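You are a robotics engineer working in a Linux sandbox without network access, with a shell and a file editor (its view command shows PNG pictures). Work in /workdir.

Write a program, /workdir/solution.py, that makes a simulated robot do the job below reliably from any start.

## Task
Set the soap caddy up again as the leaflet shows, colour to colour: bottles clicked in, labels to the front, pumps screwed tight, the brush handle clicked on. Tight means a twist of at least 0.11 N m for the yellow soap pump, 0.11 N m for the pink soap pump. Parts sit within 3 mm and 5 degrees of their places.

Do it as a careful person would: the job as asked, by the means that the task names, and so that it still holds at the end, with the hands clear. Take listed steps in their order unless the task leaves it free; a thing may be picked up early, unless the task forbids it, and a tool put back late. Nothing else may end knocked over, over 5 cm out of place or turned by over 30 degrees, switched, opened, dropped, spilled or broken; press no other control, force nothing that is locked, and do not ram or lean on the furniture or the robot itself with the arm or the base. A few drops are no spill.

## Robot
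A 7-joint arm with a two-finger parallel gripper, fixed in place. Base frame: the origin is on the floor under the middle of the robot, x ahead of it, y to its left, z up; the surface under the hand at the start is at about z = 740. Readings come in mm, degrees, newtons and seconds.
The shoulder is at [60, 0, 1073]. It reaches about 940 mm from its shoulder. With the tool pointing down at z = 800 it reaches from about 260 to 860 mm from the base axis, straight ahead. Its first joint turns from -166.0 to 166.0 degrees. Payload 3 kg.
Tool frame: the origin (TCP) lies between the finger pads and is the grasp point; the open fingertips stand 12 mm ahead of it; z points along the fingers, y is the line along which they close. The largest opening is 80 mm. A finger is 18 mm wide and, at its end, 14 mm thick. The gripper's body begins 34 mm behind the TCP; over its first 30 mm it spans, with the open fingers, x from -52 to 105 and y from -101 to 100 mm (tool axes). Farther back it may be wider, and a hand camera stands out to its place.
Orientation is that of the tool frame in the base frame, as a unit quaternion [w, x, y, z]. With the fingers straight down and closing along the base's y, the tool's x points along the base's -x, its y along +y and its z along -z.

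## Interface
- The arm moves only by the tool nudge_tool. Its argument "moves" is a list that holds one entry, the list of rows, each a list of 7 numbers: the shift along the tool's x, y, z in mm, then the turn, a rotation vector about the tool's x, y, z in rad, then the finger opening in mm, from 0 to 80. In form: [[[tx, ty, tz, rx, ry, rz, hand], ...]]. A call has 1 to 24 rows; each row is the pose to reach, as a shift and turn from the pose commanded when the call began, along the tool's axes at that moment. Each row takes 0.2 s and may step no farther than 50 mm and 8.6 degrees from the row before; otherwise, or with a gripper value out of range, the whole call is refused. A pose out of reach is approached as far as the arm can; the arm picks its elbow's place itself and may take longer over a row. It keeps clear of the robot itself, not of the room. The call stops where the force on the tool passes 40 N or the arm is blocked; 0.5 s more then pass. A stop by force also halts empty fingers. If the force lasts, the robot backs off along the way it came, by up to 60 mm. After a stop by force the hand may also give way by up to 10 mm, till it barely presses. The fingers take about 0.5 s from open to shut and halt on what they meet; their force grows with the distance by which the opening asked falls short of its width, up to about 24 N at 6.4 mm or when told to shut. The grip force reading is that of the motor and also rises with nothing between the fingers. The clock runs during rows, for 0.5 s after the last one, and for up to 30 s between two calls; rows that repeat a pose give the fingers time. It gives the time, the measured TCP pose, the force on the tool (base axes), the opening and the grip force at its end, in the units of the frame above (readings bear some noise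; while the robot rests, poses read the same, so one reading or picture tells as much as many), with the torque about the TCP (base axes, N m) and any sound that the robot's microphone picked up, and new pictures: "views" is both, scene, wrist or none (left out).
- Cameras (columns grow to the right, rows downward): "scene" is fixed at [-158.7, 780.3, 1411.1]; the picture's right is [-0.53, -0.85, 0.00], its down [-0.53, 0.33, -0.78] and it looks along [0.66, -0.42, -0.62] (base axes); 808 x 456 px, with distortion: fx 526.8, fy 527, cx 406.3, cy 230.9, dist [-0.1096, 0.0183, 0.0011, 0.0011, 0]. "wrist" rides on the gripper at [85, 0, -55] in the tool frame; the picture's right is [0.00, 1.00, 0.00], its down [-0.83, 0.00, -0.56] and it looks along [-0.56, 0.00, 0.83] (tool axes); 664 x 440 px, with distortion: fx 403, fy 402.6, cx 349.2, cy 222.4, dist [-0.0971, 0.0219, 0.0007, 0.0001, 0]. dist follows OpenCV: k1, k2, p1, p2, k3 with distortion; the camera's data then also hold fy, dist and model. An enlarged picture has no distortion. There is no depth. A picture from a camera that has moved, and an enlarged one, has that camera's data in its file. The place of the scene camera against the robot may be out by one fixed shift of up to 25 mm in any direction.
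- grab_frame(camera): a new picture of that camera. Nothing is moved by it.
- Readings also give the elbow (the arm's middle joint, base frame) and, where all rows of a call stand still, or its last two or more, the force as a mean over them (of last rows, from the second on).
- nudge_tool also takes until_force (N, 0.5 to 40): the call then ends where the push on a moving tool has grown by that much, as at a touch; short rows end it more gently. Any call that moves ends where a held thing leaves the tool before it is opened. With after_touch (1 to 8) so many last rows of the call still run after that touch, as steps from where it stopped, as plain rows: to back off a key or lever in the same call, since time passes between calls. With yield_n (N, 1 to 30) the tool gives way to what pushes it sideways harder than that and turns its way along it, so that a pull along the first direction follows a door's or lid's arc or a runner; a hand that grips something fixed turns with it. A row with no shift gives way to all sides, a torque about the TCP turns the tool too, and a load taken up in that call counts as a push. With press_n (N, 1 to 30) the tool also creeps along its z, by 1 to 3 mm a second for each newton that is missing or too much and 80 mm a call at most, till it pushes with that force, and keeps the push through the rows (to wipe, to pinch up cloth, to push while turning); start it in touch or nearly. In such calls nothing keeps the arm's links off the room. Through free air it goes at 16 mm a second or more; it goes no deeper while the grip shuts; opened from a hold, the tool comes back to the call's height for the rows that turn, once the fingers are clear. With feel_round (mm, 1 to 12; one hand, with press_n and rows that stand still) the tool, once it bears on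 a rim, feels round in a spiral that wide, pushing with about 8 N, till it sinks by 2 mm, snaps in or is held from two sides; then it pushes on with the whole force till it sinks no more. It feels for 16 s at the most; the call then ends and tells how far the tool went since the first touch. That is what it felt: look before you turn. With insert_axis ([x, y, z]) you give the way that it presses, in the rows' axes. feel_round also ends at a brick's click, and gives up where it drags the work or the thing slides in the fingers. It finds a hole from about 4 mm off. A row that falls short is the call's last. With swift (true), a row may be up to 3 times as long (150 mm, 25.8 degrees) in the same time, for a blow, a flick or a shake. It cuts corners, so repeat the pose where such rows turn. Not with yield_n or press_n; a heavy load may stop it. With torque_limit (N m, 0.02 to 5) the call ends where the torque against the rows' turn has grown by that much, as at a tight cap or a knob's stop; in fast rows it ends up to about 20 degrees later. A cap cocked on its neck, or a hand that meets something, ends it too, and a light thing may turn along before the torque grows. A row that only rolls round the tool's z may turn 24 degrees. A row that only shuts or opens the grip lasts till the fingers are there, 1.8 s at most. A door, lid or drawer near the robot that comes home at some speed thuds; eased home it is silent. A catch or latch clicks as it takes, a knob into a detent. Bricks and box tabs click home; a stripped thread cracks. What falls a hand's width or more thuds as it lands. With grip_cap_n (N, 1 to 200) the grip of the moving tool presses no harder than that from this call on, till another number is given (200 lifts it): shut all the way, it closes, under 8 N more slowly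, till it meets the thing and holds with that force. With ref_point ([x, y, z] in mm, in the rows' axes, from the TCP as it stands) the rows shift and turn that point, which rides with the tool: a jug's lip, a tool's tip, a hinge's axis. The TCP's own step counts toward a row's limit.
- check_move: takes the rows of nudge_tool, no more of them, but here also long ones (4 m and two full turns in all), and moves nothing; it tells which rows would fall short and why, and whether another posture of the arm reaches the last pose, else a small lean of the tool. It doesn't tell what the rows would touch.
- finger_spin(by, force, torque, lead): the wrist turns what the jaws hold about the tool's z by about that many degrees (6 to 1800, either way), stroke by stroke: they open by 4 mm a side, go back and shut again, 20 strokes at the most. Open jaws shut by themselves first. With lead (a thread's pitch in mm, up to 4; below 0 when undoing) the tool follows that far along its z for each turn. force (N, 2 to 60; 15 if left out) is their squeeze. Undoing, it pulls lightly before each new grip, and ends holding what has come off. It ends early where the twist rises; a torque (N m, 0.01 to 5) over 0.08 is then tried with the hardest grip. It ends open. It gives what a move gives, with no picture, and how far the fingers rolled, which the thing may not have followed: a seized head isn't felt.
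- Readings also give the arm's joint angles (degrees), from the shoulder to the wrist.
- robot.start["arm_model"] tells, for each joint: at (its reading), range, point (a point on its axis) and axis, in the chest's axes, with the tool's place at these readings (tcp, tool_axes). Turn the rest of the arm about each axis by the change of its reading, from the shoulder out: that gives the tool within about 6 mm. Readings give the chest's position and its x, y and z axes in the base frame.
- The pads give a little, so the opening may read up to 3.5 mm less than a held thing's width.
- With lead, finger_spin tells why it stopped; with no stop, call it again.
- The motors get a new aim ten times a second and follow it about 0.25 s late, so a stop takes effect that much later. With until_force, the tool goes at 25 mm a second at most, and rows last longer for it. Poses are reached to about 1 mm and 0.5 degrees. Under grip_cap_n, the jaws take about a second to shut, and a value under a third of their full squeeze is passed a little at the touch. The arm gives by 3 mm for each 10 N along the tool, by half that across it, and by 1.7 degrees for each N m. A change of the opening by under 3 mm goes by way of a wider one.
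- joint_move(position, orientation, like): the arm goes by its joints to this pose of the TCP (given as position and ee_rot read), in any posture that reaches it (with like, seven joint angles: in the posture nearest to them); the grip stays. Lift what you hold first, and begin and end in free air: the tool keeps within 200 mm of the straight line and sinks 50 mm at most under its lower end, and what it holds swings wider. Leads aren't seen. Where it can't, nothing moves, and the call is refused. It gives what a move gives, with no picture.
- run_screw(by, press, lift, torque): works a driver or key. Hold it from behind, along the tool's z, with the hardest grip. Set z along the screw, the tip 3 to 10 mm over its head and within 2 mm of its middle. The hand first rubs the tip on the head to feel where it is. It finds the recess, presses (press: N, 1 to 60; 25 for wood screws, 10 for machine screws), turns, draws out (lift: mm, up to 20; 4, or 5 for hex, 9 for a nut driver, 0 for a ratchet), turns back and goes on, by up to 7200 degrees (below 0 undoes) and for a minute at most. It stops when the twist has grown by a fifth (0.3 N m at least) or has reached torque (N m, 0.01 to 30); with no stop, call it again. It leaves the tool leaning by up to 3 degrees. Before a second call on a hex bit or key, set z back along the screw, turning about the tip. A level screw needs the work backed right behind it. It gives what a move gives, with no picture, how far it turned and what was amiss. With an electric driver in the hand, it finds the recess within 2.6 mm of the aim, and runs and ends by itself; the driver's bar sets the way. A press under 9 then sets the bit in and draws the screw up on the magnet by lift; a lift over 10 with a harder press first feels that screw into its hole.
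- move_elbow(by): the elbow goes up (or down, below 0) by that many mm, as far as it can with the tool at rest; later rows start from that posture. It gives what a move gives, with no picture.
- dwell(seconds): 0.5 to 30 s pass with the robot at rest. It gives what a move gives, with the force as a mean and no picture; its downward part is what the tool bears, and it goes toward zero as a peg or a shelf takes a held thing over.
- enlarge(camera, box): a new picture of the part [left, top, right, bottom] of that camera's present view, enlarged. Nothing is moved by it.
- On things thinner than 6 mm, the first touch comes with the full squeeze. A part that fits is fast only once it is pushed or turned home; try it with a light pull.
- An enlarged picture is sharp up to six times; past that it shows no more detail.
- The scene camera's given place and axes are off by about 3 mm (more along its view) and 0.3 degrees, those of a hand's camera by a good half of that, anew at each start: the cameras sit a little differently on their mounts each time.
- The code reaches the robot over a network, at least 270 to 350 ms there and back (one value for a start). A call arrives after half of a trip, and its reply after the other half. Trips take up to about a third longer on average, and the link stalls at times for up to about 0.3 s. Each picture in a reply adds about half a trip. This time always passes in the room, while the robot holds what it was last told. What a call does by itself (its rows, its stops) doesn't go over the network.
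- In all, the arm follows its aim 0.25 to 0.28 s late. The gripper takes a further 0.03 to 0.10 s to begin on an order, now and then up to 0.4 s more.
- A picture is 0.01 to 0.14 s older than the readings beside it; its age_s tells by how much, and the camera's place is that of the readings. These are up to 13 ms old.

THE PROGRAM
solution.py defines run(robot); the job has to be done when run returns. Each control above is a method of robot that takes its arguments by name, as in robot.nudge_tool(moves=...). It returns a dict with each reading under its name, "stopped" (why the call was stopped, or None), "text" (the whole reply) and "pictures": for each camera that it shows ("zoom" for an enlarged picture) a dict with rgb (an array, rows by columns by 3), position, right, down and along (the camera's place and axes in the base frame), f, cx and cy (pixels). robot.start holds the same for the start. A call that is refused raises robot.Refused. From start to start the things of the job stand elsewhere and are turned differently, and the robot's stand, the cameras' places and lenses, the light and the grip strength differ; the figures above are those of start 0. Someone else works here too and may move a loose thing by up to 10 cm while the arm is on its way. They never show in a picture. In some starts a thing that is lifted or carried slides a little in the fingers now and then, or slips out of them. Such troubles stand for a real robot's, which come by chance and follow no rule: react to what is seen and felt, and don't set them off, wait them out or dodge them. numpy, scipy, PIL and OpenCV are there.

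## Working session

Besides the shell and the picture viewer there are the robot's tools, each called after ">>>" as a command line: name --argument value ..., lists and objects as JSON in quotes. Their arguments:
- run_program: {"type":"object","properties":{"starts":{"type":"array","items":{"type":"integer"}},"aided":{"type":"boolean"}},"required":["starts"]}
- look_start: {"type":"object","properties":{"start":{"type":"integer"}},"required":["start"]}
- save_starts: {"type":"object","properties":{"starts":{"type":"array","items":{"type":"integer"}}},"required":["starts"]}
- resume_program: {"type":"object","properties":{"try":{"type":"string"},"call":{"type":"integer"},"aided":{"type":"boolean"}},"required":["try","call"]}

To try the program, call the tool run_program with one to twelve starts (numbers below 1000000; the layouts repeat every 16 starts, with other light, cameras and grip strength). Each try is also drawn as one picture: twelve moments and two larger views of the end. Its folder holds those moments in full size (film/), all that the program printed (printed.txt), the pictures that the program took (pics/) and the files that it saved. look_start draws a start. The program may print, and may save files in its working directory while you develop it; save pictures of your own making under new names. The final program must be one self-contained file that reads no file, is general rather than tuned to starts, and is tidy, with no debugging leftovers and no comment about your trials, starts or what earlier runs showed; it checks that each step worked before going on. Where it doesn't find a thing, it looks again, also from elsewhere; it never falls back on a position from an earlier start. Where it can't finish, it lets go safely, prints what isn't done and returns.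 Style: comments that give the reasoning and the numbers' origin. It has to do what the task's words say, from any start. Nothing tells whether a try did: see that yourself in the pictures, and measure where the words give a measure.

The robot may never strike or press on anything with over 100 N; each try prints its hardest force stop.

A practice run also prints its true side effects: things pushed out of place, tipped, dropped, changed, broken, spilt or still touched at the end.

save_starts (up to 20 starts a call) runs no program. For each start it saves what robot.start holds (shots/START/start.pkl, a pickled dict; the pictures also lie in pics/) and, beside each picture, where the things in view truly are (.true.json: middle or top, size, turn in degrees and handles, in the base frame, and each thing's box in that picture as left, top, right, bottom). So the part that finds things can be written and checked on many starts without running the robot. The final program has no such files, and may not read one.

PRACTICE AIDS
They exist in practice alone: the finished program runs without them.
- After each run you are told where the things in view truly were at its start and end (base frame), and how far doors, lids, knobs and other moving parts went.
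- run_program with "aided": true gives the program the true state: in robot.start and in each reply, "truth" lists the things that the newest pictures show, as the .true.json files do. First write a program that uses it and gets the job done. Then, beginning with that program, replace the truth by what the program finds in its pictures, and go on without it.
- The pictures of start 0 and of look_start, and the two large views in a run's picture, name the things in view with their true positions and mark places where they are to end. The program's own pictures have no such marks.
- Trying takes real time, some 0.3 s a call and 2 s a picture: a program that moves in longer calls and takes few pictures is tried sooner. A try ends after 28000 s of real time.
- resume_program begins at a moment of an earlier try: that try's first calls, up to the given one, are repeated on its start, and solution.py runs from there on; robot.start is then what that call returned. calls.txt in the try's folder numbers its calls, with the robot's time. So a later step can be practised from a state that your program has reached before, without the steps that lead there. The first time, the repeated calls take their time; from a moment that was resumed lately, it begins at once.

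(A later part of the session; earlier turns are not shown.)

```bash
cd /workdir/dev; cat f_plan.py g_job.py
```

```text
# ---------------------------------------------------------------------------
# Planning: ways to hold and to go that are in reach and keep clear
# ---------------------------------------------------------------------------

FAR = 25.0                                     # clearances are told up to this
ABOVE_ALL = TABLE + 190                        # the tallest thing, a loose pump on its bottle, ends 168 mm up
CAMERA_ELEVATION = 55.8                        # of the hand's camera while the tool points down
HAND_CAMERA = shift(85, 0, -55) @ turn(Y, CAMERA_ELEVATION - 90) @ turn(Z, 90)

Plan = collections.namedtuple('Plan', 'grasp goal cost')


def spread(width):
    """The opening with which to come and go: 6 mm to spare on each side."""
    return min(OPEN, width + 12.0)


def lowest(solid, pose):
    return (solid.corners @ pose[2, :3]).min() + pose[2, 3]


def raised(pose, by):
    return shift(z=by) @ pose


def above_all(pose):
    """The pose, raised till the whole hand is above everything."""
    return raised(pose, max(0, ABOVE_ALL - lowest(hand(OPEN), pose)))


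def eye_pose(target, azimuth, elevation, distance):
    """The tool's pose from which its camera looks at a point."""
    pose = tool_pose((0, 0, 0), azimuth, (0, np.radians(elevation - CAMERA_ELEVATION)))
    camera = pose @ HAND_CAMERA
    return shift(*(target - distance * camera[:3, 2] - camera[:3, 3])) @ pose


def way_out(thing, grasp):
    """How far the open hand goes back along its fingers till they are clear of the thing."""
    points = apply(inverse(grasp.pose), thing.shape.cloud)
    return max(30.0, 12 + 10 - points[np.abs(points[:, 0]) < 20, 2].min())


class Room:
    """The obstacles: the table, some things, and the scene camera, which stands near the arm."""

    def __init__(self, things, kinematics, camera):
        self.kinematics, self.camera = kinematics, camera
        self.clouds = [(thing.middle, thing.shape.radius, apply(thing.pose, thing.shape.cloud).astype(np.float32))
                       for thing in things]
        self.high = np.vstack([camera] + [cloud[cloud[:, 2] > TABLE + 60][::6] for _, _, cloud in self.clouds])

    def clearance(self, solid, poses):
        """The least distance of a solid from the obstacles over some poses."""
        least, low, high = FAR, solid.corners.min(0), solid.corners.max(0)
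        for pose in poses:
            least = min(least, lowest(solid, pose) - TABLE)
            back, centre = inverse(pose).astype(np.float32), apply(pose, solid.middle)
            for middle, radius, cloud in self.clouds:
                if least > 0 and np.linalg.norm(middle - centre) < radius + solid.radius + least:
                    points = cloud @ back[:3, :3].T + back[:3, 3]
                    points = points[((points > low - least) & (points < high + least)).all(1)]
                    least = min(least, solid.distance(points).min(initial=FAR))
            if least <= 0:
                break
        return least

    def arm_clear(self, postures):
        for q in postures:
            for a, b, radius in self.kinematics.links(q):
                along = ((self.high - a) @ (b - a) / ((b - a) @ (b - a))).clip(0, 1)
                distance = np.linalg.norm(self.high - a - along[:, None] * (b - a), axis=1) - radius
                if distance.min() < 10 or distance[0] < 70 or min(a[2], b[2]) < TABLE + radius + 10:
                    return False
        return True

    def headroom(self, thing, pose, margin=9.0):
        """How far above a pose the thing is clear of all that stands round it."""
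        for by in np.arange(160.0, 0, -4):
            if self.clearance(thing.shape, [raised(pose, by)]) < margin:
                return by + 4
        return 12.0

    def visit(self, tool, grasp, back, least):
        """The cost of the hand's coming to a pose and leaving it, with and without the thing."""
        open_hand, out = hand(spread(grasp.width)), tool @ shift(z=-back)
        clear = self.clearance(open_hand, [tool, tool @ shift(z=-back / 2), out, raised(out, 25), raised(out, 60)])
        if clear >= least:
            clear = min(clear, self.clearance(hand(grasp.width), [raised(tool, by) for by in (15, 40, 75)]))
        return np.inf if clear < least else 4 * max(0, 1 - clear / 12) ** 2

    def reach(self, tools, rise=110):
        """The cost of each pose to the arm, which also has to be able to rise from it."""
        tools = np.asarray(tools)
        q, spare = self.kinematics.solve(tools)
        spare = np.minimum(spare, self.kinematics.solve(shift(z=rise) @ tools, q, rounds=12)[1])
        lean = np.degrees(np.arccos(-tools[:, 2, 2].clip(-1, 1)))
        return np.where((spare > 5) & (lean < 66), np.maximum(0, 20 - spare) / 6 + (lean / 45) ** 2, np.inf), q

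    def plans(self, thing, goals=None, holds=None):
        """Ways to take a thing and, if goals are given, to set it down at one of them; the best first."""
        holds = [g for g in holds or thing.holds if (thing.pose @ g.pose)[2, 2] < -0.4]
        if not holds:
            return
        reach, postures = self.reach([thing.pose @ g.pose for g in holds])
        # Costs are only worked out for what is first in the queue, and put it back by as much.
        queue = [(g.cost + r, k, None, False) for k, (g, r) in enumerate(zip(holds, reach)) if r < np.inf]
        heapq.heapify(queue)
        count, visits = itertools.count(), {}
        while queue:
            cost, k, place, checked = heapq.heappop(queue)
            grasp = holds[k]
            if checked:
                yield Plan(grasp, place and goals[place[1]], cost)
            elif place is None:
                own = thing.shape.cloud
                if hand(grasp.width + 4).distance(apply(inverse(grasp.pose), own)).min() < 1:
                    continue
                cost += self.visit(thing.pose @ grasp.pose, grasp, way_out(thing, grasp), 2.0)
                if cost == np.inf or not self.arm_clear([postures[k]]):
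                    continue
                if goals is None:
                    heapq.heappush(queue, (cost, k, (), True))
                    continue
                for j, (r, q) in enumerate(zip(*self.reach(np.asarray(goals) @ grasp.pose))):
                    if r < np.inf:
                        rolled = abs(q[6] - postures[k][6]) / 400
                        heapq.heappush(queue, (cost + r + rolled, k, (next(count), j, q), False))
            else:
                tool = goals[place[1]] @ grasp.pose
                key = (*tool[:3].round(1).ravel(), grasp.width)
                if key not in visits:
                    visits[key] = self.visit(tool, grasp, way_out(thing, grasp), 0.5) \
                        if self.arm_clear([place[2]]) else np.inf
                if visits[key] < np.inf:
                    heapq.heappush(queue, (cost + visits[key], k, place, True))

    def routes(self, start, q, goal, solids, floor):
        """Ways up, across and down, each leg as (pose, whole turns added); the lowest and shortest first.
        solids ride with the tool, and cross with their lowest points above the floor."""
        level = max(pose[2, 3] + max(0, *(floor - lowest(solid, pose @ at) for solid, at in solids))
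                    for pose in (start, goal))
        inward = unit((self.kinematics.shoulder - (start + goal)[:3, 3] / 2) * [1, 1, 0])
        way = np.sign(wrap(yaw_and_tilt(goal)[0] - yaw_and_tilt(start)[0])) or 1
        for rise, aside, rounds in itertools.product((0, 25, 50, 85, 130, 200), (0, 90, -90), (0, -way)):
            up, over = (raised(pose, level + rise - pose[2, 3]) for pose in (start, goal))
            legs = [(up, 0), (over, rounds), (goal, 0)]
            if aside:                          # all the turning is done at a place nearer in or farther out
                via = (up + over)[:3, 3] / 2 + aside * inward
                legs[1:2] = [(shift(*(via - up[:3, 3])) @ up, 0), (shift(*(via - over[:3, 3])) @ over, rounds), (over, 0)]
            paths = [sampled(a, b, rounds=n) for a, (b, n) in zip([start] + [pose for pose, _ in legs], legs)]
            crossing = sum(paths[1:-1], [])
            if all(self.clearance(solid, [pose @ at for pose in crossing]) >= 10 for solid, at in solids) \
                    and all(self.clearance(solid, [pose @ at for pose in paths[-1]]) >= 1 for solid, at in solids):
                postures = self.kinematics.follow(q, sum(paths, []))
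                if postures is not None and self.arm_clear(postures[::2]):
                    yield legs, sum(paths, [])


# ---------------------------------------------------------------------------
# Looking, and keeping track of where everything is
# ---------------------------------------------------------------------------

def leeway(mm, degrees, freedom):
    return np.repeat([mm, np.radians(degrees)], 3) * freedom


class Watcher:
    """Moves the hand through free air, takes pictures and keeps the things' poses up to date."""

    def __init__(self, robot):
        self.robot, self.arm, self.things = robot, Arm(robot), Things()
        self.kinematics = self.arm.kinematics
        self.cameras = {'wrist': Camera(2, 0.2), 'scene': Camera(20, 0.3)}
        self.held = self.in_hand = self.table = None
        self.calibrated = False
        self.first_view = self.view(robot.start['pictures']['scene'], 'scene')

    def room(self, *but):
        return Room(self.things.others(self.held, *but), self.kinematics, self.first_view.given[:3, 3])

    def view(self, picture, camera):
        opening = float(round(self.arm.width))
        if camera == 'wrist':                  # the pads' ridges stand 2 mm proud
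            parts = [(fingers(max(0.0, opening - 3)), self.arm.pose), (fingers(opening), self.arm.pose)]
        else:
            parts = [(hand(opening), self.arm.pose), (self.kinematics.body(self.arm.joints), np.eye(4))]
        return View(picture, self.cameras[camera], parts)

    def look(self, camera='wrist'):
        """A picture of its own, since one that comes with a move may be from before the arm stood still."""
        reply = self.robot.grab_frame(camera=camera)
        self.arm.listen(reply)
        if self.held:
            self.held.pose = self.arm.pose @ self.in_hand
        return self.view(reply['pictures'][camera], camera)

    def travel(self, goal, floor=ABOVE_ALL):
        """Goes to a pose by a clear way. The empty hand crosses above everything, since things may have been
        moved; a held thing is carried no higher than it has to be, as long as all things' places are known."""
        arm = self.arm
        solids = [(hand(float(round(arm.width))), np.eye(4))]
        if self.held:
            solids.append((self.held.shape, self.in_hand))
            floor = TABLE + 15 if self.things.others() == self.things.all else floor
        for legs, path in itertools.islice(self.room().routes(arm.pose, arm.joints, goal, solids, floor), 6):
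            if arm.can_follow(path):
                for pose, rounds in legs:
                    if rounds or max(gap(arm.aim, pose)) > 2:
                        arm.reach(pose, rounds=rounds, step=35 if self.held else 48)
                return
        if self.held:
            raise Trouble('there is no clear way for the ' + self.held.name)
        self.repose(goal)

    def repose(self, goal):
        """By the joints, high enough for the 50 mm that such a move may sink, where no straight way leads."""
        arm = self.arm
        over = raised(goal, max(0, 1130 - goal[2, 3]))
        (q,), (spare,) = self.kinematics.solve([over])
        arm.move(raised(arm.pose, max(0, 1130 - arm.pose[2, 3])))
        if spare < 0 or arm.pose[2, 3] < 1080:
            raise Trouble('the pose is out of reach')
        arm.by_joints(over, q)
        if self.room().clearance(hand(OPEN), sampled(over, goal)) < 1:
            raise Trouble('the way down is not clear')
        arm.reach(goal)

    def survey(self, again=False):
        """Pictures from 540 mm of all of the table that is in reach; other ones the second time."""
        top = self.table or TableTop([self.first_view])
        offsets = top.points[top.inside > 0] - self.kinematics.shoulder
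        offsets = offsets[np.hypot(*offsets.T[:2]) < 800]
        centre = heading(offsets.mean(0))
        # A picture reaches some 35 degrees round to each side.
        span = np.clip(np.percentile(wrap(heading(offsets.T) - centre), [3, 97]) + [18, -18], [-45, 20], [-20, 45])
        views = []
        for k, azimuth in enumerate(centre + np.linspace(*span, 5)):
            radius, elevation = ((560, 76), (780, 64))[(k + again) % 2]
            target = self.kinematics.shoulder * [1, 1, 0] + apply(turn(Z, azimuth), [radius, 0, TABLE])
            self.travel(eye_pose(target, azimuth, elevation, 540), floor=1060)
            views.append(self.look())
        return views

    def refine(self, thing, views, freedom=None, mm=6.0):
        """Fits a thing by its edges. One that stands on the table or in the caddy is level; one that hangs in
        the stand or on another part may lean a little."""
        if freedom is None:
            level = np.abs(LEVELS - thing.pose[2, 3]).min() < 0.01
            freedom = TUMBLED if not thing.upright else STANDING if level else np.array([1, 1, 0.2, 0.1, 0.1, 1])
        fit({thing: leeway(mm, 2 * mm, freedom)}, views, self.things.others(thing),
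            reaches=(4, 2.5, 1.5, 1, 0.6, 0.4)[0 if mm > 3 else 2:])

    def borne_out(self, thing, views):
        """A figure from 0 to 1; a true pose gets over 0.75, a false one seldom over 0.55."""
        colour, edge, shown = support(thing, views, self.things.others(thing))
        return colour * edge * min(1.0, shown / 0.5)

    def search(self, thing, views):
        """Tries the likely poses, then upright ones anywhere, then any at all. Tells whether it was found."""
        evidence = Evidence(thing, views, self.things.others(thing), None if thing.printed else self.table)
        size = max(10.0, thing.shape.radius / 5)

        def rounds():
            yield thing.likely + self.usual_places(thing), None
            for height, freedom in ((thing.height, STANDING), (None, TUMBLED), (None, TUMBLED)):
                poses = evidence.guesses(2500 if height else 9000, height)
                if len(poses) and (height or thing.holds):
                    yield [evidence.climb(poses, freedom, size, 40 if height else 120)[0]], freedom

        best, best_pose = 0.55, None
        for poses, freedom in rounds():
            for thing.pose in poses:
                for _ in range(2):
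                    thing.pose = which_way(thing, views, self.things.others(thing))[0]
                    self.refine(thing, views, freedom)
                quality = self.borne_out(thing, views)
                if quality > best:
                    best, best_pose = quality, thing.pose
            if best > 0.72:
                break
        thing.pose, thing.views = best_pose, [view for view in views if view.camera is self.cameras['wrist']]
        if best_pose is not None:
            self.set_level(thing)
        return best_pose is not None

    def usual_places(self, thing):
        """A pump or the handle may hang in any of the stand's holes."""
        stand = self.things.stand
        if stand.pose is None or thing.height == TABLE:
            return []
        return [stand.pose @ shift(x, 0, thing.height - TABLE) for x in STAND_HOLES]

    def set_level(self, thing):
        """A thing found within the fit's error of standing on the table or in the caddy does stand there. The
        sponge looks the same upside down: it is taken to have turned as little as can be."""
        if thing is self.things.sponge:
            top = thing.likely[0][:3, 2] if thing.likely else Z
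            if thing.pose[:3, 2] @ top < 0 if abs(thing.pose[2, 2]) < 0.5 else thing.pose[2, 2] < 0:
                thing.pose = thing.pose @ about(thing.shape.middle * Z, turn(Y, 180))
        floor = min(LEVELS, key=lambda z: abs(thing.pose[2, 3] - z))
        if angle(thing.pose[:3, 2], Z) < 5 and abs(thing.pose[2, 3] - floor) < 3 and thing.height == TABLE:
            level = turn(Z, heading(thing.pose[:3, 0]))
            thing.pose = shift(*(thing.middle - apply(level, thing.shape.middle))[:2], floor) @ level

    def look_at(self, thing, earlier=(), distance=250):
        """A close picture from above everything: from a side that shows the thing well and is unlike
        those of the earlier views."""
        room, middle, options = self.room(), thing.middle, []
        others, points = self.things.others(thing), apply(thing.pose, thing.shape.skin[::20])
        sides = [unit(view.pose[:3, 3] - middle) for view in earlier]
        for azimuth, elevation in itertools.product(range(0, 360, 30), (56, 42, 72)):
            pose = eye_pose(middle, azimuth, elevation, distance)
            lacking = max(0, ABOVE_ALL - lowest(hand(OPEN), pose)) / np.sin(np.radians(elevation))
            pose = eye_pose(middle, azimuth, elevation, distance + lacking)
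            eye = (pose @ HAND_CAMERA)[:3, 3]
            hidden = np.zeros(len(points), bool)
            for other in others:
                hidden |= other.shape.hides(*(apply(inverse(other.pose), p) for p in (points, eye)))
            new = min([angle(eye - middle, side) for side in sides] + [60])
            mm, degrees = gap(self.arm.pose, pose)
            options.append((3 * hidden.mean() - new / 20 + abs(elevation - 54) / 40 + degrees / 400, pose))
        reach, postures = room.reach([pose for _, pose in options], rise=0)
        for k in np.argsort([cost for cost, _ in options] + reach)[:12]:
            pose = options[k][1]
            if reach[k] < np.inf and room.clearance(hand(OPEN), [pose]) > 15 and room.arm_clear([postures[k]]):
                self.travel(pose)
                return self.look()
        raise Trouble('there is no place from which to look at the ' + thing.name)

    def tell_way(self, thing):
        """Turns a thing's pose to where its label, spout or dark side is, if its views show that. A spout is
        too thin to be told from afar."""
        pose, lead = which_way(thing, thing.views, self.things.others(thing))
        note('way', thing.name, lead)
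        close = any(np.linalg.norm(view.pose[:3, 3] - thing.middle) < 400 for view in thing.views)
        sure = lead > 0.25 and (close or len(thing.lookalikes) <= 4)
        if sure or not thing.way_known:
            thing.pose, thing.way_known = pose, sure
        return thing.way_known

    def find(self, thing):
        """Looks for a thing from where the hand is, then over the whole table, then again from elsewhere.
        What seems to be it is looked at closely from two sides."""
        for attempt in range(3):
            views = [self.look('scene')] + (self.survey(again=attempt == 2) if attempt else [self.look()])
            if not self.search(thing, views) and not self.suspect(thing, views):
                continue
            close = [self.look_at(thing)]
            close.append(self.look_at(thing, close))
            thing.forget()
            if self.search(thing, close):
                return
        raise Trouble('the %s is not to be found' % thing.name)

    def suspect(self, thing, views):
        """Takes the best match by colour alone as a place worth a closer look."""
        evidence = Evidence(thing, views, self.things.others(thing), self.table)
        poses = evidence.guesses(6000)
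        if len(poses):
            pose, score = evidence.climb(poses, TUMBLED)
            thing.pose = pose if score > 0.25 else None
        return thing.pose is not None

    def know(self, thing):
        """Makes sure of a thing's pose and of which way it faces."""
        if thing.pose is None:
            self.find(thing)
        for _ in range(4):
            if thing.way_known or self.tell_way(thing):
                return
            view = self.look_at(thing, thing.views)
            self.confirm(thing, view)
        if not self.tell_way(thing):
            raise Trouble('it does not show which way the %s faces' % thing.name)

    def confirm(self, thing, view, mm=6.0):
        """Betters a thing's pose by a new close view; it is trouble if it isn't there any more."""
        before = thing.pose
        self.refine(thing, [view], mm=mm)
        if not thing.way_known:
            thing.pose = which_way(thing, thing.views + [view], self.things.others(thing))[0]
        if self.borne_out(thing, [view]) < 0.5:
            thing.pose = before
            thing.forget()
            raise Trouble('the %s is not where it was' % thing.name)
        moved = np.linalg.norm(thing.middle - apply(before, thing.shape.middle)) > 3
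        thing.views = [view] if moved else thing.views + [view]
        self.refine(thing, thing.views[-3:], mm=2)

    def review(self, views):
        """Forgets whatever the views plainly show not to be in its place; that is trouble."""
        gone = []
        for thing in self.things.others(self.held):
            for view in views:
                colour, edge, shown = support(thing, [view], self.things.others(thing))
                close = np.linalg.norm(view.pose[:3, 3] - thing.middle) < 450
                if shown > 0.5 and (colour < (0.35 if thing is self.things.rack else 0.55) or close and edge < 0.35):
                    gone.append(thing)
                    break
        for thing in gone:
            thing.forget()
        if gone:
            raise Trouble('moved: ' + ', '.join(thing.name for thing in gone))

    def look_round(self):
        """Finds everything, then corrects both cameras' places by the things' edges."""
        things = self.things
        views = self.survey()
        self.table = TableTop(views)
        for thing in things.all:
            thing.forget()
        for thing in things.all:
            self.search(thing, views)
        if things.leaflet.pose is None:
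            self.search(things.leaflet, views + [self.look('scene')])
        if things.caddy.pose is None:
            views += self.survey(again=True)
            if not self.search(things.caddy, views):
                raise Trouble('the caddy is not to be found')
        # Seen from all sides, the caddy only stays in one place if the hand's camera is where it is taken to be.
        close = []
        for _ in range(4):
            close.append(self.look_at(things.caddy, close, distance=330))
        standing = [thing for thing in things.others(things.leaflet) if thing.pose[2, 3] == TABLE]
        fit({thing: leeway(5, 5, STANDING) for thing in standing}, views + close, things.others(*standing),
            [self.cameras['wrist']], reaches=(3, 2, 1.5, 1, 0.6, 0.4))
        for thing in things.others():
            if self.borne_out(thing, close) > 0.6:
                thing.views += close
            if thing not in standing:
                self.refine(thing, thing.views)
        self.place_scene_camera(self.look('scene'))
        self.calibrated = True

    def place_scene_camera(self, view):
        """It may be out by 25 mm: first the shift that suits the colours best, then the edges."""
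        known, camera = self.things.others(), view.camera
        shifts = twisted(np.c_[list(itertools.product(range(-28, 29, 4), repeat=3)), np.zeros((15 ** 3, 3))])
        shifts = shifts[np.linalg.norm(shifts[:, :3, 3], axis=1) < 31]
        colours = view.unexplained([], None)
        best = shifts[sum(thing.marks.score(shifts @ thing.pose, view, colours) for thing in known).argmax()]
        camera.correction = shift(*(-best[:3, 3] @ view.given[:3, :3]))
        fit({thing: np.zeros(6) for thing in known if not thing.printed}, [view], [self.things.leaflet][:
            self.things.leaflet in known], [camera], reaches=(4, 3, 2, 1.5))
        if self.things.leaflet in known:
            self.refine(self.things.leaflet, self.things.leaflet.views + [view])
```

```bash
cd /workdir/dev; cat h_work.py
```

```text
# ---------------------------------------------------------------------------
# Handling
# ---------------------------------------------------------------------------

THREAD_TURN = 900.0                            # degrees from the thread's first catch to tight
THREAD_SINK = (COLLAR_LOOSE - COLLAR_TIGHT) / THREAD_TURN
TIGHT = 0.15                                   # N m: the 0.11 asked for, and three times the noise of a mean of four readings


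class Handler(Watcher):
    """Takes things, carries them and sets them down."""

    def choose(self, thing, goals=None, holds=None, ignoring=()):
        return next(self.room(thing, *ignoring).plans(thing, goals, holds), None)

    def approach(self, thing, grasp):
        """Brings the open fingers round a thing. It may have been moved while the arm was on its way, so
        there is a look from above everything and another from just before it."""
        arm, before = self.arm, grasp.pose @ shift(z=-way_out(thing, grasp))
        arm.asked, planned = spread(grasp.width), thing.pose @ before
        self.travel(above_all(planned))
        for near, pose in ((False, before), (True, grasp.pose)):
            views = [self.look()] + ([] if near else [self.look('scene')])
            self.review(views)
            if near or support(thing, views[:1], self.things.others(thing))[2] > 0.6:
                self.confirm(thing, views[0], mm=3 if near else 6)
            if gap(planned, thing.pose @ before)[0] > 5:
                raise Trouble('the %s has shifted' % thing.name)
            if arm.creep(thing.pose @ pose):
                raise Trouble('the fingers touched something on the way to the ' + thing.name)
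        arm.settle(thing.pose @ grasp.pose)

    def close_on(self, thing, grasp):
        """The pads give by up to 3.5 mm."""
        self.arm.grip(0.0)
        if not grasp.width - 5 < self.arm.width < grasp.width + 2.5:
            raise Trouble('the fingers closed to %.0f mm on the %s' % (self.arm.width, thing.name))

    def take(self, thing, grasp):
        arm = self.arm
        self.approach(thing, grasp)
        self.held, self.grasp, self.origin, thing.fast = thing, grasp, thing.pose, False
        self.in_hand = inverse(arm.pose) @ thing.pose
        self.close_on(thing, grasp)
        self.in_hand = inverse(arm.pose) @ thing.pose
        arm.reach(raised(arm.pose, self.room().headroom(thing, thing.pose)), step=10)
        self.look_in_hand()

    def look_in_hand(self):
        """Measures how the thing lies in the hand now. Between flat pads it can slide, and turn about the
        line along which they close, but hardly move otherwise."""
        thing, arm, view = self.held, self.arm, self.look()
        if arm.width < self.grasp.width - 8:
            raise Trouble('the %s is not in the fingers' % thing.name)
        others, expected = self.things.others(thing), thing.pose
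        sliding, best = np.array([1, 0.2, 1, 0.2, 1, 0.1]), (0, thing.pose)
        for searched in (False, True):
            if searched:
                evidence = Evidence(thing, [view], others, None)
                twists = evidence.random.normal(size=(1500, 6)) * leeway(8, 15, sliding ** 2)
                thing.pose = evidence.climb(arm.pose @ twisted(twists) @ self.in_hand, sliding ** 2, 4,
                                            axes=arm.pose[:3, :3])[0]
            fit({thing: leeway(2, 2, sliding)}, [view], others, frame=arm.pose, reaches=(3, 2, 1.2, 0.7, 0.4, 0.3))
            colour, edge, _ = support(thing, [view], others)
            best = max(best, (colour * edge, thing.pose), key=lambda pair: pair[0])
            if best[0] > 0.75:
                break
        thing.pose = best[1] if best[0] > 0.4 else expected
        self.in_hand = inverse(arm.pose) @ thing.pose
        note('in hand', thing.name, best[0], twist_of(inverse(arm.pose) @ thing.pose @ inverse(expected) @ arm.pose) * [1, 1, 1, 57, 57, 57])
        return view

    def track(self, base, view):
        """Measures a thing that may have been nudged, and gives its move, which what stands in it shares."""
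        others, before = self.things.others(base), base.pose
        if support(base, [view], others)[2] < 0.15:
            return np.eye(4)
        self.refine(base, [view], STANDING, mm=3.5 if base is self.things.caddy else 1.5)
        moved = base.pose @ inverse(before)
        note('track', base.name, base.pose[:2, 3] - before[:2, 3], gap(before, base.pose)[1])
        for other in others:
            inside = apply(inverse(before), other.pose[:3, 3])[:2]
            if other is not self.held and other.pose[2, 3] > before[2, 3] + 2 \
                    and (np.abs(inside) < base.shape.corners.max(0)[:2]).all():
                other.pose = moved @ other.pose
        return moved

    def put(self, goal, bases=(), click=False):
        """Lowers the held thing into a pose, by feel for the last part. bases are the loose things that
        receive it, the lowest first, which are measured once more from close by."""
        thing, arm = self.held, self.arm
        hover = self.room().headroom(thing, goal)
        self.travel(raised(goal, hover) @ inverse(self.in_hand))
        for _ in range(3):
            view = self.look_in_hand()
            self.review([view])
            for base in bases:
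                middle, moved = base.middle, self.track(base, view)
                goal = (moved if base is bases[0] else shift(*(base.middle - middle))) @ goal
            tool = goal @ inverse(self.in_hand)
            arm.reach(raised(tool, hover), step=10)
            arm.heard = []
            if hover > 18:
                arm.creep(raised(tool, 12))
            if self.seat(goal, click):
                thing.pose, thing.fast = goal, click
                return self.let_go()
            arm.reach(raised(arm.pose, tool[2, 3] + hover - arm.pose[2, 3]), step=8)
        raise Trouble('the %s does not go into its place' % thing.name)

    def seat(self, goal, click):
        """Presses the held thing home and tells whether it is there. A catch takes 3 to 6 N to snap."""
        thing, arm = self.held, self.arm

        def on_rim():
            high = (arm.pose @ self.in_hand - goal)[2, 3]
            note('seat', thing.name, 'high', high, (arm.pose @ self.in_hand - goal)[:2, 3], arm.reading['force'], arm.heard)
            return high > thing.depth / 2 and not (click and arm.snapped)

        arm.press(6 if click else 4)
        if on_rim():                           # or so it seems, if it has slid down in the fingers
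            self.look_in_hand()
            if on_rim():
                arm.press(8, feel_round=3)
        for force in (11, 16):
            if click and not arm.snapped and not on_rim():
                arm.press(force, rows=8)
        return arm.snapped if click else not on_rim()

    def let_go(self):
        """Opens, draws the fingers back off the thing, and looks where it has come to rest."""
        thing, arm = self.held, self.arm
        back = way_out(thing, Grasp(inverse(self.in_hand), self.grasp.width, 0))
        arm.grip(spread(self.grasp.width))
        self.held, thing.views = None, []
        arm.reach(arm.pose @ shift(z=-back), step=15)
        thing.fast = thing.fast and arm.snapped
        self.confirm(thing, self.look(), mm=3)

    def resting_places(self, thing):
        """Where a thing may wait: a pump in the stand, anything else on a free part of the table."""
        room = self.room(thing)
        if thing in self.things.pumps.values():
            around = self.room(thing, self.things.stand)
            places = [place @ S for place in self.usual_places(thing) for S in turns(24)]
            return [place for place in places if around.clearance(thing.shape, [place]) > 3]
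        spots = self.table.points[::8, ::8][self.table.seen[::8, ::8]]
        spots = spots[self.table.holds(spots, 70) & (np.abs(np.hypot(*(spots - self.kinematics.shoulder).T[:2]) - 580) < 130)]
        standing = np.vstack([cloud[::10, :2] for _, _, cloud in room.clouds] + [thing.middle[None, :2]])
        free = np.array([np.linalg.norm(standing - spot[:2], axis=1).min() for spot in spots])
        order = np.argsort(np.linalg.norm(spots - thing.middle, axis=1) / 8 - np.minimum(free, 140))
        return [shift(*spots[k]) @ S for k in order[:3] if free[k] > 65 for S in turns(12)]

    def set_aside(self, thing):
        """Stands a thing where it is easier to take. Tells whether there was a way to."""
        self.know(thing)
        places = self.resting_places(thing)
        plan = places and self.choose(thing, places)
        if plan:
            self.take(thing, plan.grasp)
            self.put(plan.goal)
        return bool(plan)

    def bring(self, thing, goals, bases, click=False):
        """Takes a thing to one of the goal poses. If no one grasp serves at both ends, a loose part that is
        in the way is moved first, or the thing itself is set down and taken anew."""
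        self.know(thing)
        plan = self.choose(thing, goals)
        if not plan:
            loose = [other for other in self.things.others(thing, *bases) if other.holds and not self.in_place(other)]
            in_way = (other for other in loose if self.choose(thing, goals, ignoring=[other]))
            if not any(map(self.set_aside, in_way)) and not self.set_aside(thing):
                raise Trouble('there is no way to take the ' + thing.name)
            plan = self.choose(thing, goals)
            if not plan:
                raise Trouble('there is no way yet to take the %s to its place' % thing.name)
        note('plan', thing.name, plan.cost, 'tilt', np.degrees(yaw_and_tilt(plan.grasp.pose)[1]), plan.grasp.pose[:3, 3])
        self.take(thing, plan.grasp)
        self.put(plan.goal, bases, click)

    def put_back(self):
        """Sets the held thing down where it came from or on a free place, and at the last where it is."""
        arm, thing = self.arm, self.held
        for goal in [self.origin] + self.resting_places(thing)[::7] + [None]:
            if not self.held or arm.width < self.grasp.width - 8:
                return
            try:
                if goal is None:
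                    arm.creep(raised(arm.pose, TABLE - lowest(thing.shape, arm.pose @ self.in_hand)))
                else:
                    arm.move(raised(arm.pose, self.room().headroom(thing, arm.pose @ self.in_hand)), step=10)
                    self.put(goal)
            except Trouble as trouble:
                print('putting the %s back: %s' % (thing.name, trouble))

    def free_hand(self):
        """After trouble: lets go safely, and takes the hand up above everything."""
        arm = self.arm
        if self.held:
            self.put_back()
        if self.held:
            self.held.pose = arm.pose @ self.in_hand
            self.held.forget()
            self.held = None
        if arm.asked == 0:
            arm.grip(spread(arm.width))
        if lowest(hand(OPEN), arm.pose) < ABOVE_ALL - 5:
            arm.move(arm.pose @ shift(z=-40), step=10)
            arm.move(above_all(arm.pose), step=25)
        arm.grip(OPEN)


# ---------------------------------------------------------------------------
# The job
# ---------------------------------------------------------------------------

Step = collections.namedtuple('Step', 'name done do')


class Job(Handler):
    def __init__(self, robot):
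        super().__init__(robot)
        self.turned = {}                       # degrees, for each pump that sits on its bottle's thread
        self.pressed = {}                      # for each bottle, the pops heard until it was last pressed home
        self.inspected, self.failures = False, collections.Counter()

    def place_of(self, thing):
        """Where the leaflet shows a part."""
        things = self.things
        places = {things.rack: (TRAY, 0, 0), things.sponge: (TRAY, 0, RACK_PLATE), things.head: (CUP, 0, 0),
                  things.handle: (CUP, 0, STUD_SEAT)}
        for colour, x in SOCKET.items():
            places[things.bottles[colour]], places[things.pumps[colour]] = (x, 0, 0), (x, 0, COLLAR_TIGHT)
        return things.caddy.pose @ shift(z=FLOOR) @ shift(*places[thing])

    def usual_places(self, thing):
        places = super().usual_places(thing)
        if thing.holds and self.things.caddy.pose is not None:
            places.append(self.place_of(thing))
            if thing in self.things.pumps.values():
                places.append(raised(places[-1], COLLAR_LOOSE - COLLAR_TIGHT))
        return places

    def in_place(self, thing):
        """Within the task's 3 mm and 5 degrees."""
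        if thing.pose is None or self.things.caddy.pose is None:
            return False
        mm, degrees = thing.off(self.place_of(thing))
        return mm < 3 and degrees < 5

    def set_in(self, thing, base=None, click=False):
        """A part that goes on or into another loose part is centred on where that one really is."""
        goal, bases = self.place_of(thing), [self.things.caddy]
        if base:
            goal = shift(*((base.middle - apply(self.place_of(base), base.shape.middle)) * [1, 1, 0])) @ goal
            bases.append(base)
        self.bring(thing, goal @ thing.same, bases, click)

    @staticmethod
    def sits_on(pump, bottle):
        if pump.pose is None or bottle.pose is None:
            return False
        x, y, z = apply(inverse(bottle.pose), pump.pose[:3, 3])
        return np.hypot(x, y) < 5 and abs(z - COLLAR_LOOSE) < 12

    def started(self, pump, bottle):
        """Whether a pump is on its thread; one that is tight with its spout astray has to be started anew."""
        return self.sits_on(pump, bottle) and self.turned.get(pump, np.inf) < THREAD_TURN + 180 \
            and not (pump.fast and bottle in self.pressed and not self.in_place(pump))

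    def start_pump(self, pump, bottle):
        """The thread takes two and a half turns, so a spout that starts at the back ends at the front."""
        if self.sits_on(pump, bottle):
            while self.turned.get(pump, 0) > 0:
                self.know(pump)
                self.stroke(pump, bottle, -20 - self.turned[pump])
        self.turned.pop(pump, None)
        goal = bottle.pose @ shift(z=COLLAR_LOOSE) @ turn(Z, THREAD_TURN)
        self.bring(pump, [goal], [self.things.caddy, bottle])
        self.turned[pump] = 0.0

    def plan_stroke(self, pump, wanted):
        """The grasp, clear of the spout and along the pump's axis, from which the wrist turns farthest."""
        room, options = self.room(pump), []
        steps = np.copysign(np.arange(0, min(300, abs(wanted) + 15), 15), wanted)
        low, high = self.kinematics.limits[:, 6]
        for yaw in (90, 270, 65, 115, 245, 295):
            grasp = grasps((0, 0, 17.5), 34, [yaw], leans=[0], backs=[0])[0]
            tools = pump.pose @ grasp.pose @ np.array([turn(Z, by) for by in steps])
            (q,), (spare,) = self.kinematics.solve(tools[:1])
            if spare > 5 and room.visit(tools[0], grasp, 55, 3) < np.inf:
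                free = [low + 12 < q[6] + by < high - 12 and room.clearance(hand(spread(34)), [tool]) > 5
                        for by, tool in zip(steps, tools)]
                options.append((min(abs(wanted), 15 * ((free + [False]).index(False) - 1)), grasp))
        by, grasp = max(options, key=lambda option: option[0], default=(0, None))
        if by <= 0:
            raise Trouble('there is no room to turn the ' + pump.name)
        return grasp, np.copysign(by, wanted)

    def stroke(self, pump, bottle, wanted):
        """Takes a pump by its collar and turns it along its thread by as much of so many degrees as the wrist
        allows. Tells whether it came to be tight."""
        arm, pump.fast = self.arm, False
        self.pressed.pop(bottle, None)
        sunk = THREAD_SINK * np.clip(self.turned[pump], 0, THREAD_TURN)
        pump.pose = shift(*bottle.pose[:3, 3]) @ shift(z=COLLAR_LOOSE - sunk) @ turn(Z, heading(pump.pose[:3, 0]))
        grasp, by = self.plan_stroke(pump, wanted)
        tool, arm.asked = pump.pose @ grasp.pose, spread(grasp.width)
        self.travel(above_all(tool))
        if arm.creep(tool):
            pump.forget()
            raise Trouble('the fingers touched the ' + pump.name)
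        arm.settle(tool)
        self.close_on(pump, grasp)
        start = arm.pose
        # A stop comes a quarter of a second late, so the rows are short where the thread should end.
        fast = by if by < 0 else np.clip(THREAD_TURN - 8 - self.turned[pump], 0, by)
        slow = min(by - fast, max(0, THREAD_TURN + 20 - self.turned[pump] - fast))
        stopped = self.roll(fast, 10) or self.roll(slow, 0.6) or self.roll(by - fast - slow, 3)
        rolled = wrap(heading(start[:3, 0]) - heading(arm.pose[:3, 0]) - by / 2) + by / 2
        self.turned[pump] += rolled
        pump.pose, pump.views = pump.pose @ turn(Z, -rolled) @ shift(z=-THREAD_SINK * rolled), []
        note('stroke', by, self.turned[pump], stopped, arm.reading['force'], arm.reading['wrist_torque'], arm.heard)
        tight = stopped and self.tighten()
        arm.grip(spread(grasp.width))
        arm.reach(above_all(arm.aim), step=25)
        return tight

    def roll(self, by, step):
        """Turns clockwise, seen from above, and sinks with the thread; tells whether the twist rose."""
        while abs(by) > 0.1:
            part = np.clip(by, -24 * step, 24 * step)
            rows = min(24, int(np.ceil(abs(part) / step)))
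            twists = np.arange(1, rows + 1)[:, None] / rows * [0, 0, part * THREAD_SINK, 0, 0, np.radians(part)]
            if self.arm.nudge(twists, **({'torque_limit': TIGHT} if by > 0 else {})):
                return True
            by -= part
        return False

    def tighten(self):
        """Goes on in steps of 0.6 degrees, each worth up to 0.2 N m, till the twist is enough."""
        arm = self.arm
        for _ in range(14):
            arm.nudge([[0, 0, 0, 0, 0, np.radians(0.6)]] * 2)
            felt = [arm.twist]
            while len(felt) < 4 and np.mean(felt) > TIGHT - 0.02:
                arm.note(self.robot.dwell(seconds=0.5))
                felt.append(arm.twist)
            note('tighten', np.array(felt))
            if np.mean(felt) >= TIGHT:
                return True
        return False

    def screw(self, pump, bottle):
        """Turns the pump down stroke by stroke till it is tight, and sees that it has come down all the way."""
        while self.turned[pump] < THREAD_TURN + 180:
            left = THREAD_TURN + 20 - self.turned[pump]
            if self.stroke(pump, bottle, left if left > 15 else 60):
                pump.way_known, view = False, self.look()
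                self.track(bottle, view)
                self.confirm(pump, view, mm=3)
                self.refine(pump, [view], np.array([0.3, 0.3, 1, 0.1, 0.1, 1]))
                high = pump.pose[2, 3] - bottle.pose[2, 3] - COLLAR_TIGHT
                note('tight', high, pump.off(self.place_of(pump)))
                pump.fast = high < 3
                if pump.fast:
                    return self.know(pump)
                self.turned[pump] += THREAD_TURN   # jammed part way down, so it is to be taken off again
        raise Trouble('the %s does not get tight' % pump.name)

    def click_again(self, bottle, pump):
        """Handling a pump makes its bottle's catch pop open, so the bottle is taken from the side, under the
        pump, and pressed home again; the pads also square it up. A catch that still holds stays silent."""
        arm = self.arm
        holds = [g for z, cost in ((78, 0), (68, 0.5), (84, 1)) for g in grasps(
            (0, 0, z), 54, range(0, 360, 90), cost, leans=(38, -38, 46, -46, 54, -54, 62, -62), backs=(14, 20, 26))]
        plan = self.choose(bottle, holds=holds)
        if not plan:
            raise Trouble('there is no way to press the ' + bottle.name)
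        note('side', plan.cost, np.degrees(yaw_and_tilt(plan.grasp.pose)[1]), plan.grasp.pose[:3, 3])
        self.approach(bottle, plan.grasp)
        square = self.place_of(bottle) @ inverse(bottle.pose)
        arm.reach(square @ arm.aim)
        arm.heard = []
        self.close_on(bottle, plan.grasp)
        for force in (7, 12, 17):
            if not arm.snapped:
                arm.press(force, rows=8)
                note('again', force, arm.reading['force'], arm.heard)
        arm.grip(spread(plan.grasp.width))
        arm.reach(arm.pose @ shift(z=-way_out(bottle, plan.grasp)), step=10)
        if arm.snapped or not arm.heard:
            self.pressed[bottle] = arm.pops
        view = self.look()
        for thing in (bottle, pump):
            thing.pose, thing.views = square @ thing.pose, []
        self.confirm(bottle, view, mm=3)
        self.confirm(pump, view, mm=3)

    def inspect(self):
        """Measures the finished caddy from three sides, with every part free to be off in any way."""
        things, views = self.things, []
        for _ in range(3):
            views.append(self.look_at(things.caddy, views, distance=300))
        self.review(views)
        self.refine(things.caddy, views)
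        for part in filter(lambda thing: thing.holds, things.others()):
            part.views = views
            self.tell_way(part)
            fit({part: leeway(1.5, 2, TUMBLED)}, views, things.others(part))
            note('inspect', part.name, part.off(self.place_of(part)), self.borne_out(part, views))
        self.inspected = True

    def steps(self):
        """Looking comes first, then the leaflet's order."""
        things, at, partial = self.things, self.in_place, functools.partial
        pairs = list(zip(things.pumps.values(), things.bottles.values()))

        def placing(thing, done, base=None, click=False):
            return Step('%s %s' % (thing.name, 'clicked in place' if click else 'in place'), done,
                        partial(self.set_in, thing, base, click))

        def found(thing):                      # the job can be done without the leaflet and the stand
            spare = thing in (things.leaflet, things.stand) and self.failures[thing.name + ' found'] > 1
            return thing.pose is not None or spare

        steps = [Step('the table looked over', lambda: self.calibrated, self.look_round)]
        steps += [Step(thing.name + ' found', partial(found, thing), partial(self.find, thing)) for thing in things.all]
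        steps += [placing(thing, partial(at, thing), base)
                  for thing, base in ((things.rack, None), (things.sponge, things.rack), (things.head, None))]
        steps += [placing(bottle, lambda p=pump, b=bottle: at(b) and (b.fast or self.sits_on(p, b)), click=True)
                  for pump, bottle in pairs]
        for pump, bottle in pairs:
            steps += [Step(pump.name + ' on its bottle', partial(self.started, pump, bottle),
                           partial(self.start_pump, pump, bottle)),
                      Step(pump.name + ' tight', lambda p=pump: p.fast, partial(self.screw, pump, bottle))]
        steps += [Step(bottle.name + ' still clicked in', lambda b=bottle: self.pressed.get(b) == self.arm.pops,
                       partial(self.click_again, bottle, pump)) for pump, bottle in pairs]
        steps.append(placing(things.handle, lambda: at(things.handle) and things.handle.fast, things.head, True))
        return steps + [Step('the result checked', lambda: self.inspected, self.inspect)]

    def work(self):
        """Always does the first step that isn't done, so that what comes undone is made good. It gives up
        when a step has failed seven times, and tells which steps are left."""
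        steps = self.steps()
        for _ in range(100):
            step = next((step for step in steps if not step.done()), None)
            if step is None or self.failures[step.name] == 7:
                break
            self.inspected = False
            try:
                step.do()
            except (Trouble, self.robot.Refused) as trouble:
                print('%s: %s' % (step.name, trouble))
                self.free_hand()
            self.failures[step.name] += not step.done()
            note('done', step.name, step.done())
        self.free_hand()
        return [step.name for step in steps if not step.done()]


def run(robot):
    missing = Job(robot).work()
    print('Not done: ' + ', '.join(missing) if missing else 'The caddy is set up.')
```

```bash
cd /workdir/dev; cat note.py rec.py dev.py devjob.py ed.py; cat ../tmp/t5.py; cat ../tmp/t8.py
```

```text
def note(*a):
    _NOTES.append(' '.join(('%.2f' % x if isinstance(x, (float, np.floating)) else str(np.round(x, 2).tolist()) if isinstance(x, (np.ndarray, tuple)) else str(x)) for x in a))
    _NOTES[-1]='[%d] '%_NOTES_AT()+_NOTES[-1]
    if _ECHO: _print(_NOTES[-1])
_NOTES=[]; _ECHO=False; _NOTES_AT=lambda:0; _print=print
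def print(*a,**k):
    if _ECHO: return _print(*a,**k)
    if 'file' not in k: note('PRINT',*a)
    if not _ECHO: _print(*a,**k)


# ---- dev only: record all calls and replies
import pickle as _pk, time as _tm, traceback as _tb, copy as _cp
class _Rec:
    def __init__(s, r): s._r=r; s.start=r.start; s.Refused=r.Refused; s.log=[('start',{},s._pack(r.start))]
    def _pack(s, rep):
        rep=dict(rep)
        if rep.get('pictures'): rep['pictures']={k:dict(p,rgb=cv2.imencode('.png',p['rgb'])[1].tobytes()) for k,p in rep['pictures'].items()}
        return rep
    def __getattr__(s, n):
        f=getattr(s._r,n)
        def g(**kw):
            try: rep=f(**kw)
            except s.Refused as e:
                s.log.append((n,kw,{'refused':str(e)})); print('REFUSED',n,e); raise
            s.log.append((n,kw,s._pack(rep))); return rep
        return g
_run=run
def run(robot):
    global _NOTES_AT
    r=_Rec(robot); _NOTES_AT=lambda:len(r.log)-1; t=_tm.process_time()
    try: _run(r)
    except BaseException: _tb.print_exc(file=__import__('sys').stdout)
    finally:
        open('notes.txt','w').write('\n'.join(_NOTES)+'\n'); _pk.dump(r.log,open('log.pkl','wb')); print('calls',len(r.log)-1,'cpu %.0f'%(_tm.process_time()-t))
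import glob,pickle,time,json,sys,os
def src(*names): return ''.join(open('/workdir/dev/%s.py'%n).read() for n in names)
def unpack(rep):
    rep=dict(rep)
    if rep.get('pictures'): rep['pictures']={k:dict(p,rgb=cv2.imdecode(np.frombuffer(p['rgb'],np.uint8),1)) for k,p in rep['pictures'].items()}
    return rep
def load(pat): return [(n,k,unpack(r)) for n,k,r in pickle.load(open(sorted(glob.glob('/workdir/runs/%s/log.pkl'%pat))[-1],'rb'))]
PAL=[(170,170,170),(30,100,190),(140,210,220),(0,230,255),(180,105,255),(200,0,130),(60,0,50),(140,80,30),(0,0,0)]
def rgb(v): return (np.exp(v.light)-20).clip(0,255).astype('uint8')[...,::-1].copy()
def draw(v,things,scale=1,reach=0.8):
    im=cv2.resize(rgb(v),None,fx=scale,fy=scale)
    for t in things:
        e=Edges(t,v,[o for o in things if o is not t],reach)
        for (a,b),s,o,px in zip((v.project(e.points)+.5)*scale-.5,e.strength,e.off,e.pixel):
            cv2.circle(im,(int(round(a*8)),int(round(b*8))),6,(0,255,0) if s>0.1 and abs(o)<max(.8,px) else (0,0,255),-1,cv2.LINE_AA,3)
    return im
def tile(ims,cols,name,maxw=2000):
    h=max(i.shape[0] for i in ims); w=max(i.shape[1] for i in ims)
    ims=[np.pad(i,((0,h-i.shape[0]),(0,w-i.shape[1]),(0,0))) for i in ims]
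    while len(ims)%cols: ims.append(np.zeros_like(ims[0]))
    m=np.vstack([np.hstack(ims[r:r+cols]) for r in range(0,len(ims),cols)])
    if m.shape[1]>maxw: m=cv2.resize(m,None,fx=maxw/m.shape[1],fy=maxw/m.shape[1],interpolation=cv2.INTER_AREA)
    cv2.imwrite('/workdir/tmp/'+name,m)
NAMES={'soap caddy':'caddy','sponge rack':'rack','scouring sponge':'sponge','dish soap bottle':'yellow bottle','hand soap bottle':'pink bottle','yellow soap pump':'yellow pump','pink soap pump':'pink pump'}
def truths(log):
    out={}
    for n,k,r in log:
        for t in r.get('truth') or []: out[NAMES.get(t['name'],t['name'])]=t
    return out
def err(t,tr):
    if t.pose is None: return 'NONE'
    if t.name not in tr: return '(no truth) %s %.0f'%(t.middle.round(),heading(t.pose[:3,0]))
    q=tr[t.name]; m=t.middle
    if 'pump' in t.name: m=apply(t.pose,[0,-10,-11])
    dy=wrap((heading(t.pose[:3,0])-q['yaw'])*len(t.same))/len(t.same) if len(t.same)<9 else 0
    return 'd %s yaw %.1f tilt %.0f/%d'%((m-q['centre']).round(1),dy,angle(t.pose[:3,2],Z),q['tilt'])
ALL=('a_geom','b_things','c_arm','d_vision','e_thing','f_plan','g_job','h_work','note')
def boot(g):
    for n in ALL: exec(compile(src(n),'/workdir/dev/%s.py'%n,'exec'),g)
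    g['_ECHO']=True; np.set_printoptions(precision=2, suppress=True, linewidth=170)
class Stub:
    class Refused(Exception): pass
    def __init__(s,start): s.start=start
def rawload(pat): return pickle.load(open(sorted(glob.glob('/workdir/runs/%s/log.pkl'%pat))[-1],'rb'))
def show(log,a,b,thing=None):
    for i in range(a,b+1):
        n,k,r=log[i][:3]; s='%d %s'%(i,n[:5])
        if n=='nudge_tool':
            m=np.array(k['moves'][0]); s+=' %dx%s g%.0f %s'%(len(m),np.r_[m[-1,:3],np.degrees(m[-1,3:6])].round(1).tolist(),m[-1,6],{a[:6]:b for a,b in k.items() if a!='moves'} or '')
        if 'position' in r and n!='grab_frame':
            T=reading_pose(r); s+=' t%.1f p%s y%.1f f%s tq%.2f w%.1f'%(r['t'],r['position'],yaw_and_tilt(T)[0],r.get('mean force',r['force']),r['wrist_torque'][2],r['grip_width'])
        if r.get('stopped'): s+=' STOP '+r['stopped'][:70]
        s+=''.join(' H:'+h for h in re.findall(r'heard: ([^\n;]*)',r.get('text','')))
        if n=='grab_frame':
            s+=' '+k['camera']
            for t in r.get('truth') or []:
                if thing and NAMES.get(t['name'],t['name'])==thing: s+=' true %s yaw %s tilt %s inhand %s'%(t['centre'],t['yaw'],t['tilt'],apply(inverse(reading_pose(r)),t['centre']).round(1) if 'position' in r else '')
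        _print(s.replace(', ',','))
def tt(log,a,b,*names):
    for i in range(a,min(b+1,len(log))):
        r=log[i][2]; q=[(NAMES.get(t['name'],t['name']),t['centre'],t['yaw'],t['tilt']) for t in r.get('truth') or [] if NAMES.get(t['name'],t['name']) in names]
        if q: _print(i,log[i][1].get('camera',''),str(q).replace('.0','').replace(', ',','))


_NAMES={'soap caddy':'caddy','sponge rack':'rack','scouring sponge':'sponge','dish soap bottle':'yellow bottle','hand soap bottle':'pink bottle','yellow soap pump':'yellow pump','pink soap pump':'pink pump'}
def aided_job(robot):
    J=Job(robot); tr={_NAMES.get(t['name'],t['name']):t for t in robot.start['truth']}
    for th in J.things.all[1:]:
        if th.name in tr:
            q=tr[th.name]; R=turn(Z,q['yaw']); m=np.array([0,-10,-11]) if 'pump' in th.name else th.shape.middle
            th.pose=shift(*(q['centre']-apply(R,m)))@R; th.pose[2,3]=th.height; th.way_known=True
    J.table=TableTop([J.first_view]); J.place_scene_camera(J.first_view); return J
def true(robot,name):
    return [(t['centre'],t['yaw'],t['tilt']) for t in robot.grab_frame(camera='scene')['truth'] if _NAMES.get(t['name'],t['name'])==name]
def ed(name,*pairs):
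    p='/workdir/dev/%s.py'%name; s=open(p).read()
    for a,b in zip(pairs[::2],pairs[1::2]):
        assert s.count(a)==1,(s.count(a),a)
        s=s.replace(a,b)
    open(p,'w').write(s)
def swap(name,start,end,new):
    p='/workdir/dev/%s.py'%name; s=open(p).read(); assert s.count(start)==1,(s.count(start),start); a=s.index(start); b=s.index(end,a+1) if end else len(s)
    open(p,'w').write(s[:a]+new+s[b:])
exec(open('/workdir/dev/dev.py').read()); boot(globals())
def prep(st):
    log=load('024_start'+st); tr=truths(log); J=Job(Stub(log[0][2])); views=[]
    for n,k,r in log:
        if 'position' in r: J.arm.note(r)
        if n=='grab_frame':
            v=J.view(r['pictures'][k['camera']],k['camera'])
            if k['camera']=='wrist': views.append(v)
            else: scene=v
    J.table=TableTop(views); return J,views,scene,tr
def crop(v,t,J,mm=80,px=200):
    c=v.project(t.middle); h=mm*v.f/np.linalg.norm(v.pose[:3,3]-t.middle); M=np.array([[px/2/h,0,px/2-c[0]*px/2/h],[0,px/2/h,px/2-c[1]*px/2/h]])
    return np.vstack([cv2.warpAffine(rgb(v),M,(px,px)),cv2.warpAffine(np.array(PAL,np.uint8)[v.colours],M,(px,px),flags=cv2.INTER_NEAREST)])
if __name__=='__main__':
    J,views,scene,tr=prep('100')
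    for th in J.things.all[:4]: J.search(th,views)
    b=J.things.bottles[PINK]; ims=[crop(v,b,J) for v in views[2:]]
    for v in views[2:]: print(Evidence(b,[v],J.things.others(b),None).score(b.pose@b.lookalikes))
    J,views,scene,tr=prep('101')
    for th in J.things.all: J.search(th,views)
    J.place_scene_camera(scene); ims+=[crop(scene,J.things.pumps[PINK],J,150)]
    J,views,scene,tr=prep('99')
    for th in J.things.all: J.search(th,views)
    J.place_scene_camera(scene); ims+=[crop(scene,J.things.sponge,J,80)]+[crop(v,J.things.pumps[PINK],J,50) for v in views[:2]]
    tile(ims,7,'t5.png')
    J,views,scene,tr=prep('102'); L=J.things.leaflet; J.search(L,views); [J.search(t,views) for t in J.things.all[1:5]]; J.place_scene_camera(scene); print(support(L,views,[]),support(L,[scene],[])); tile([draw(views[1],[L]),draw(views[3],[L]),draw(scene,[L])],3,'t6.png')
exec(open('/workdir/tmp/t5.py').read().split("if __name__")[0])
for st in sys.argv[1:]:
    J,views,scene,tr=prep(st); t=time.time()
    for th in J.things.all: J.search(th,views)
    print(st,'%.0f s'%(time.time()-t))
    for th in J.things.all:
        if th.pose is None: print('  NONE',th.name)
        elif len(th.lookalikes)>1:
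            th.pose,lead=which_way(th,views,J.things.others(th)); print('  %-14s lead %.2f'%(th.name,lead),err(th,tr))
```

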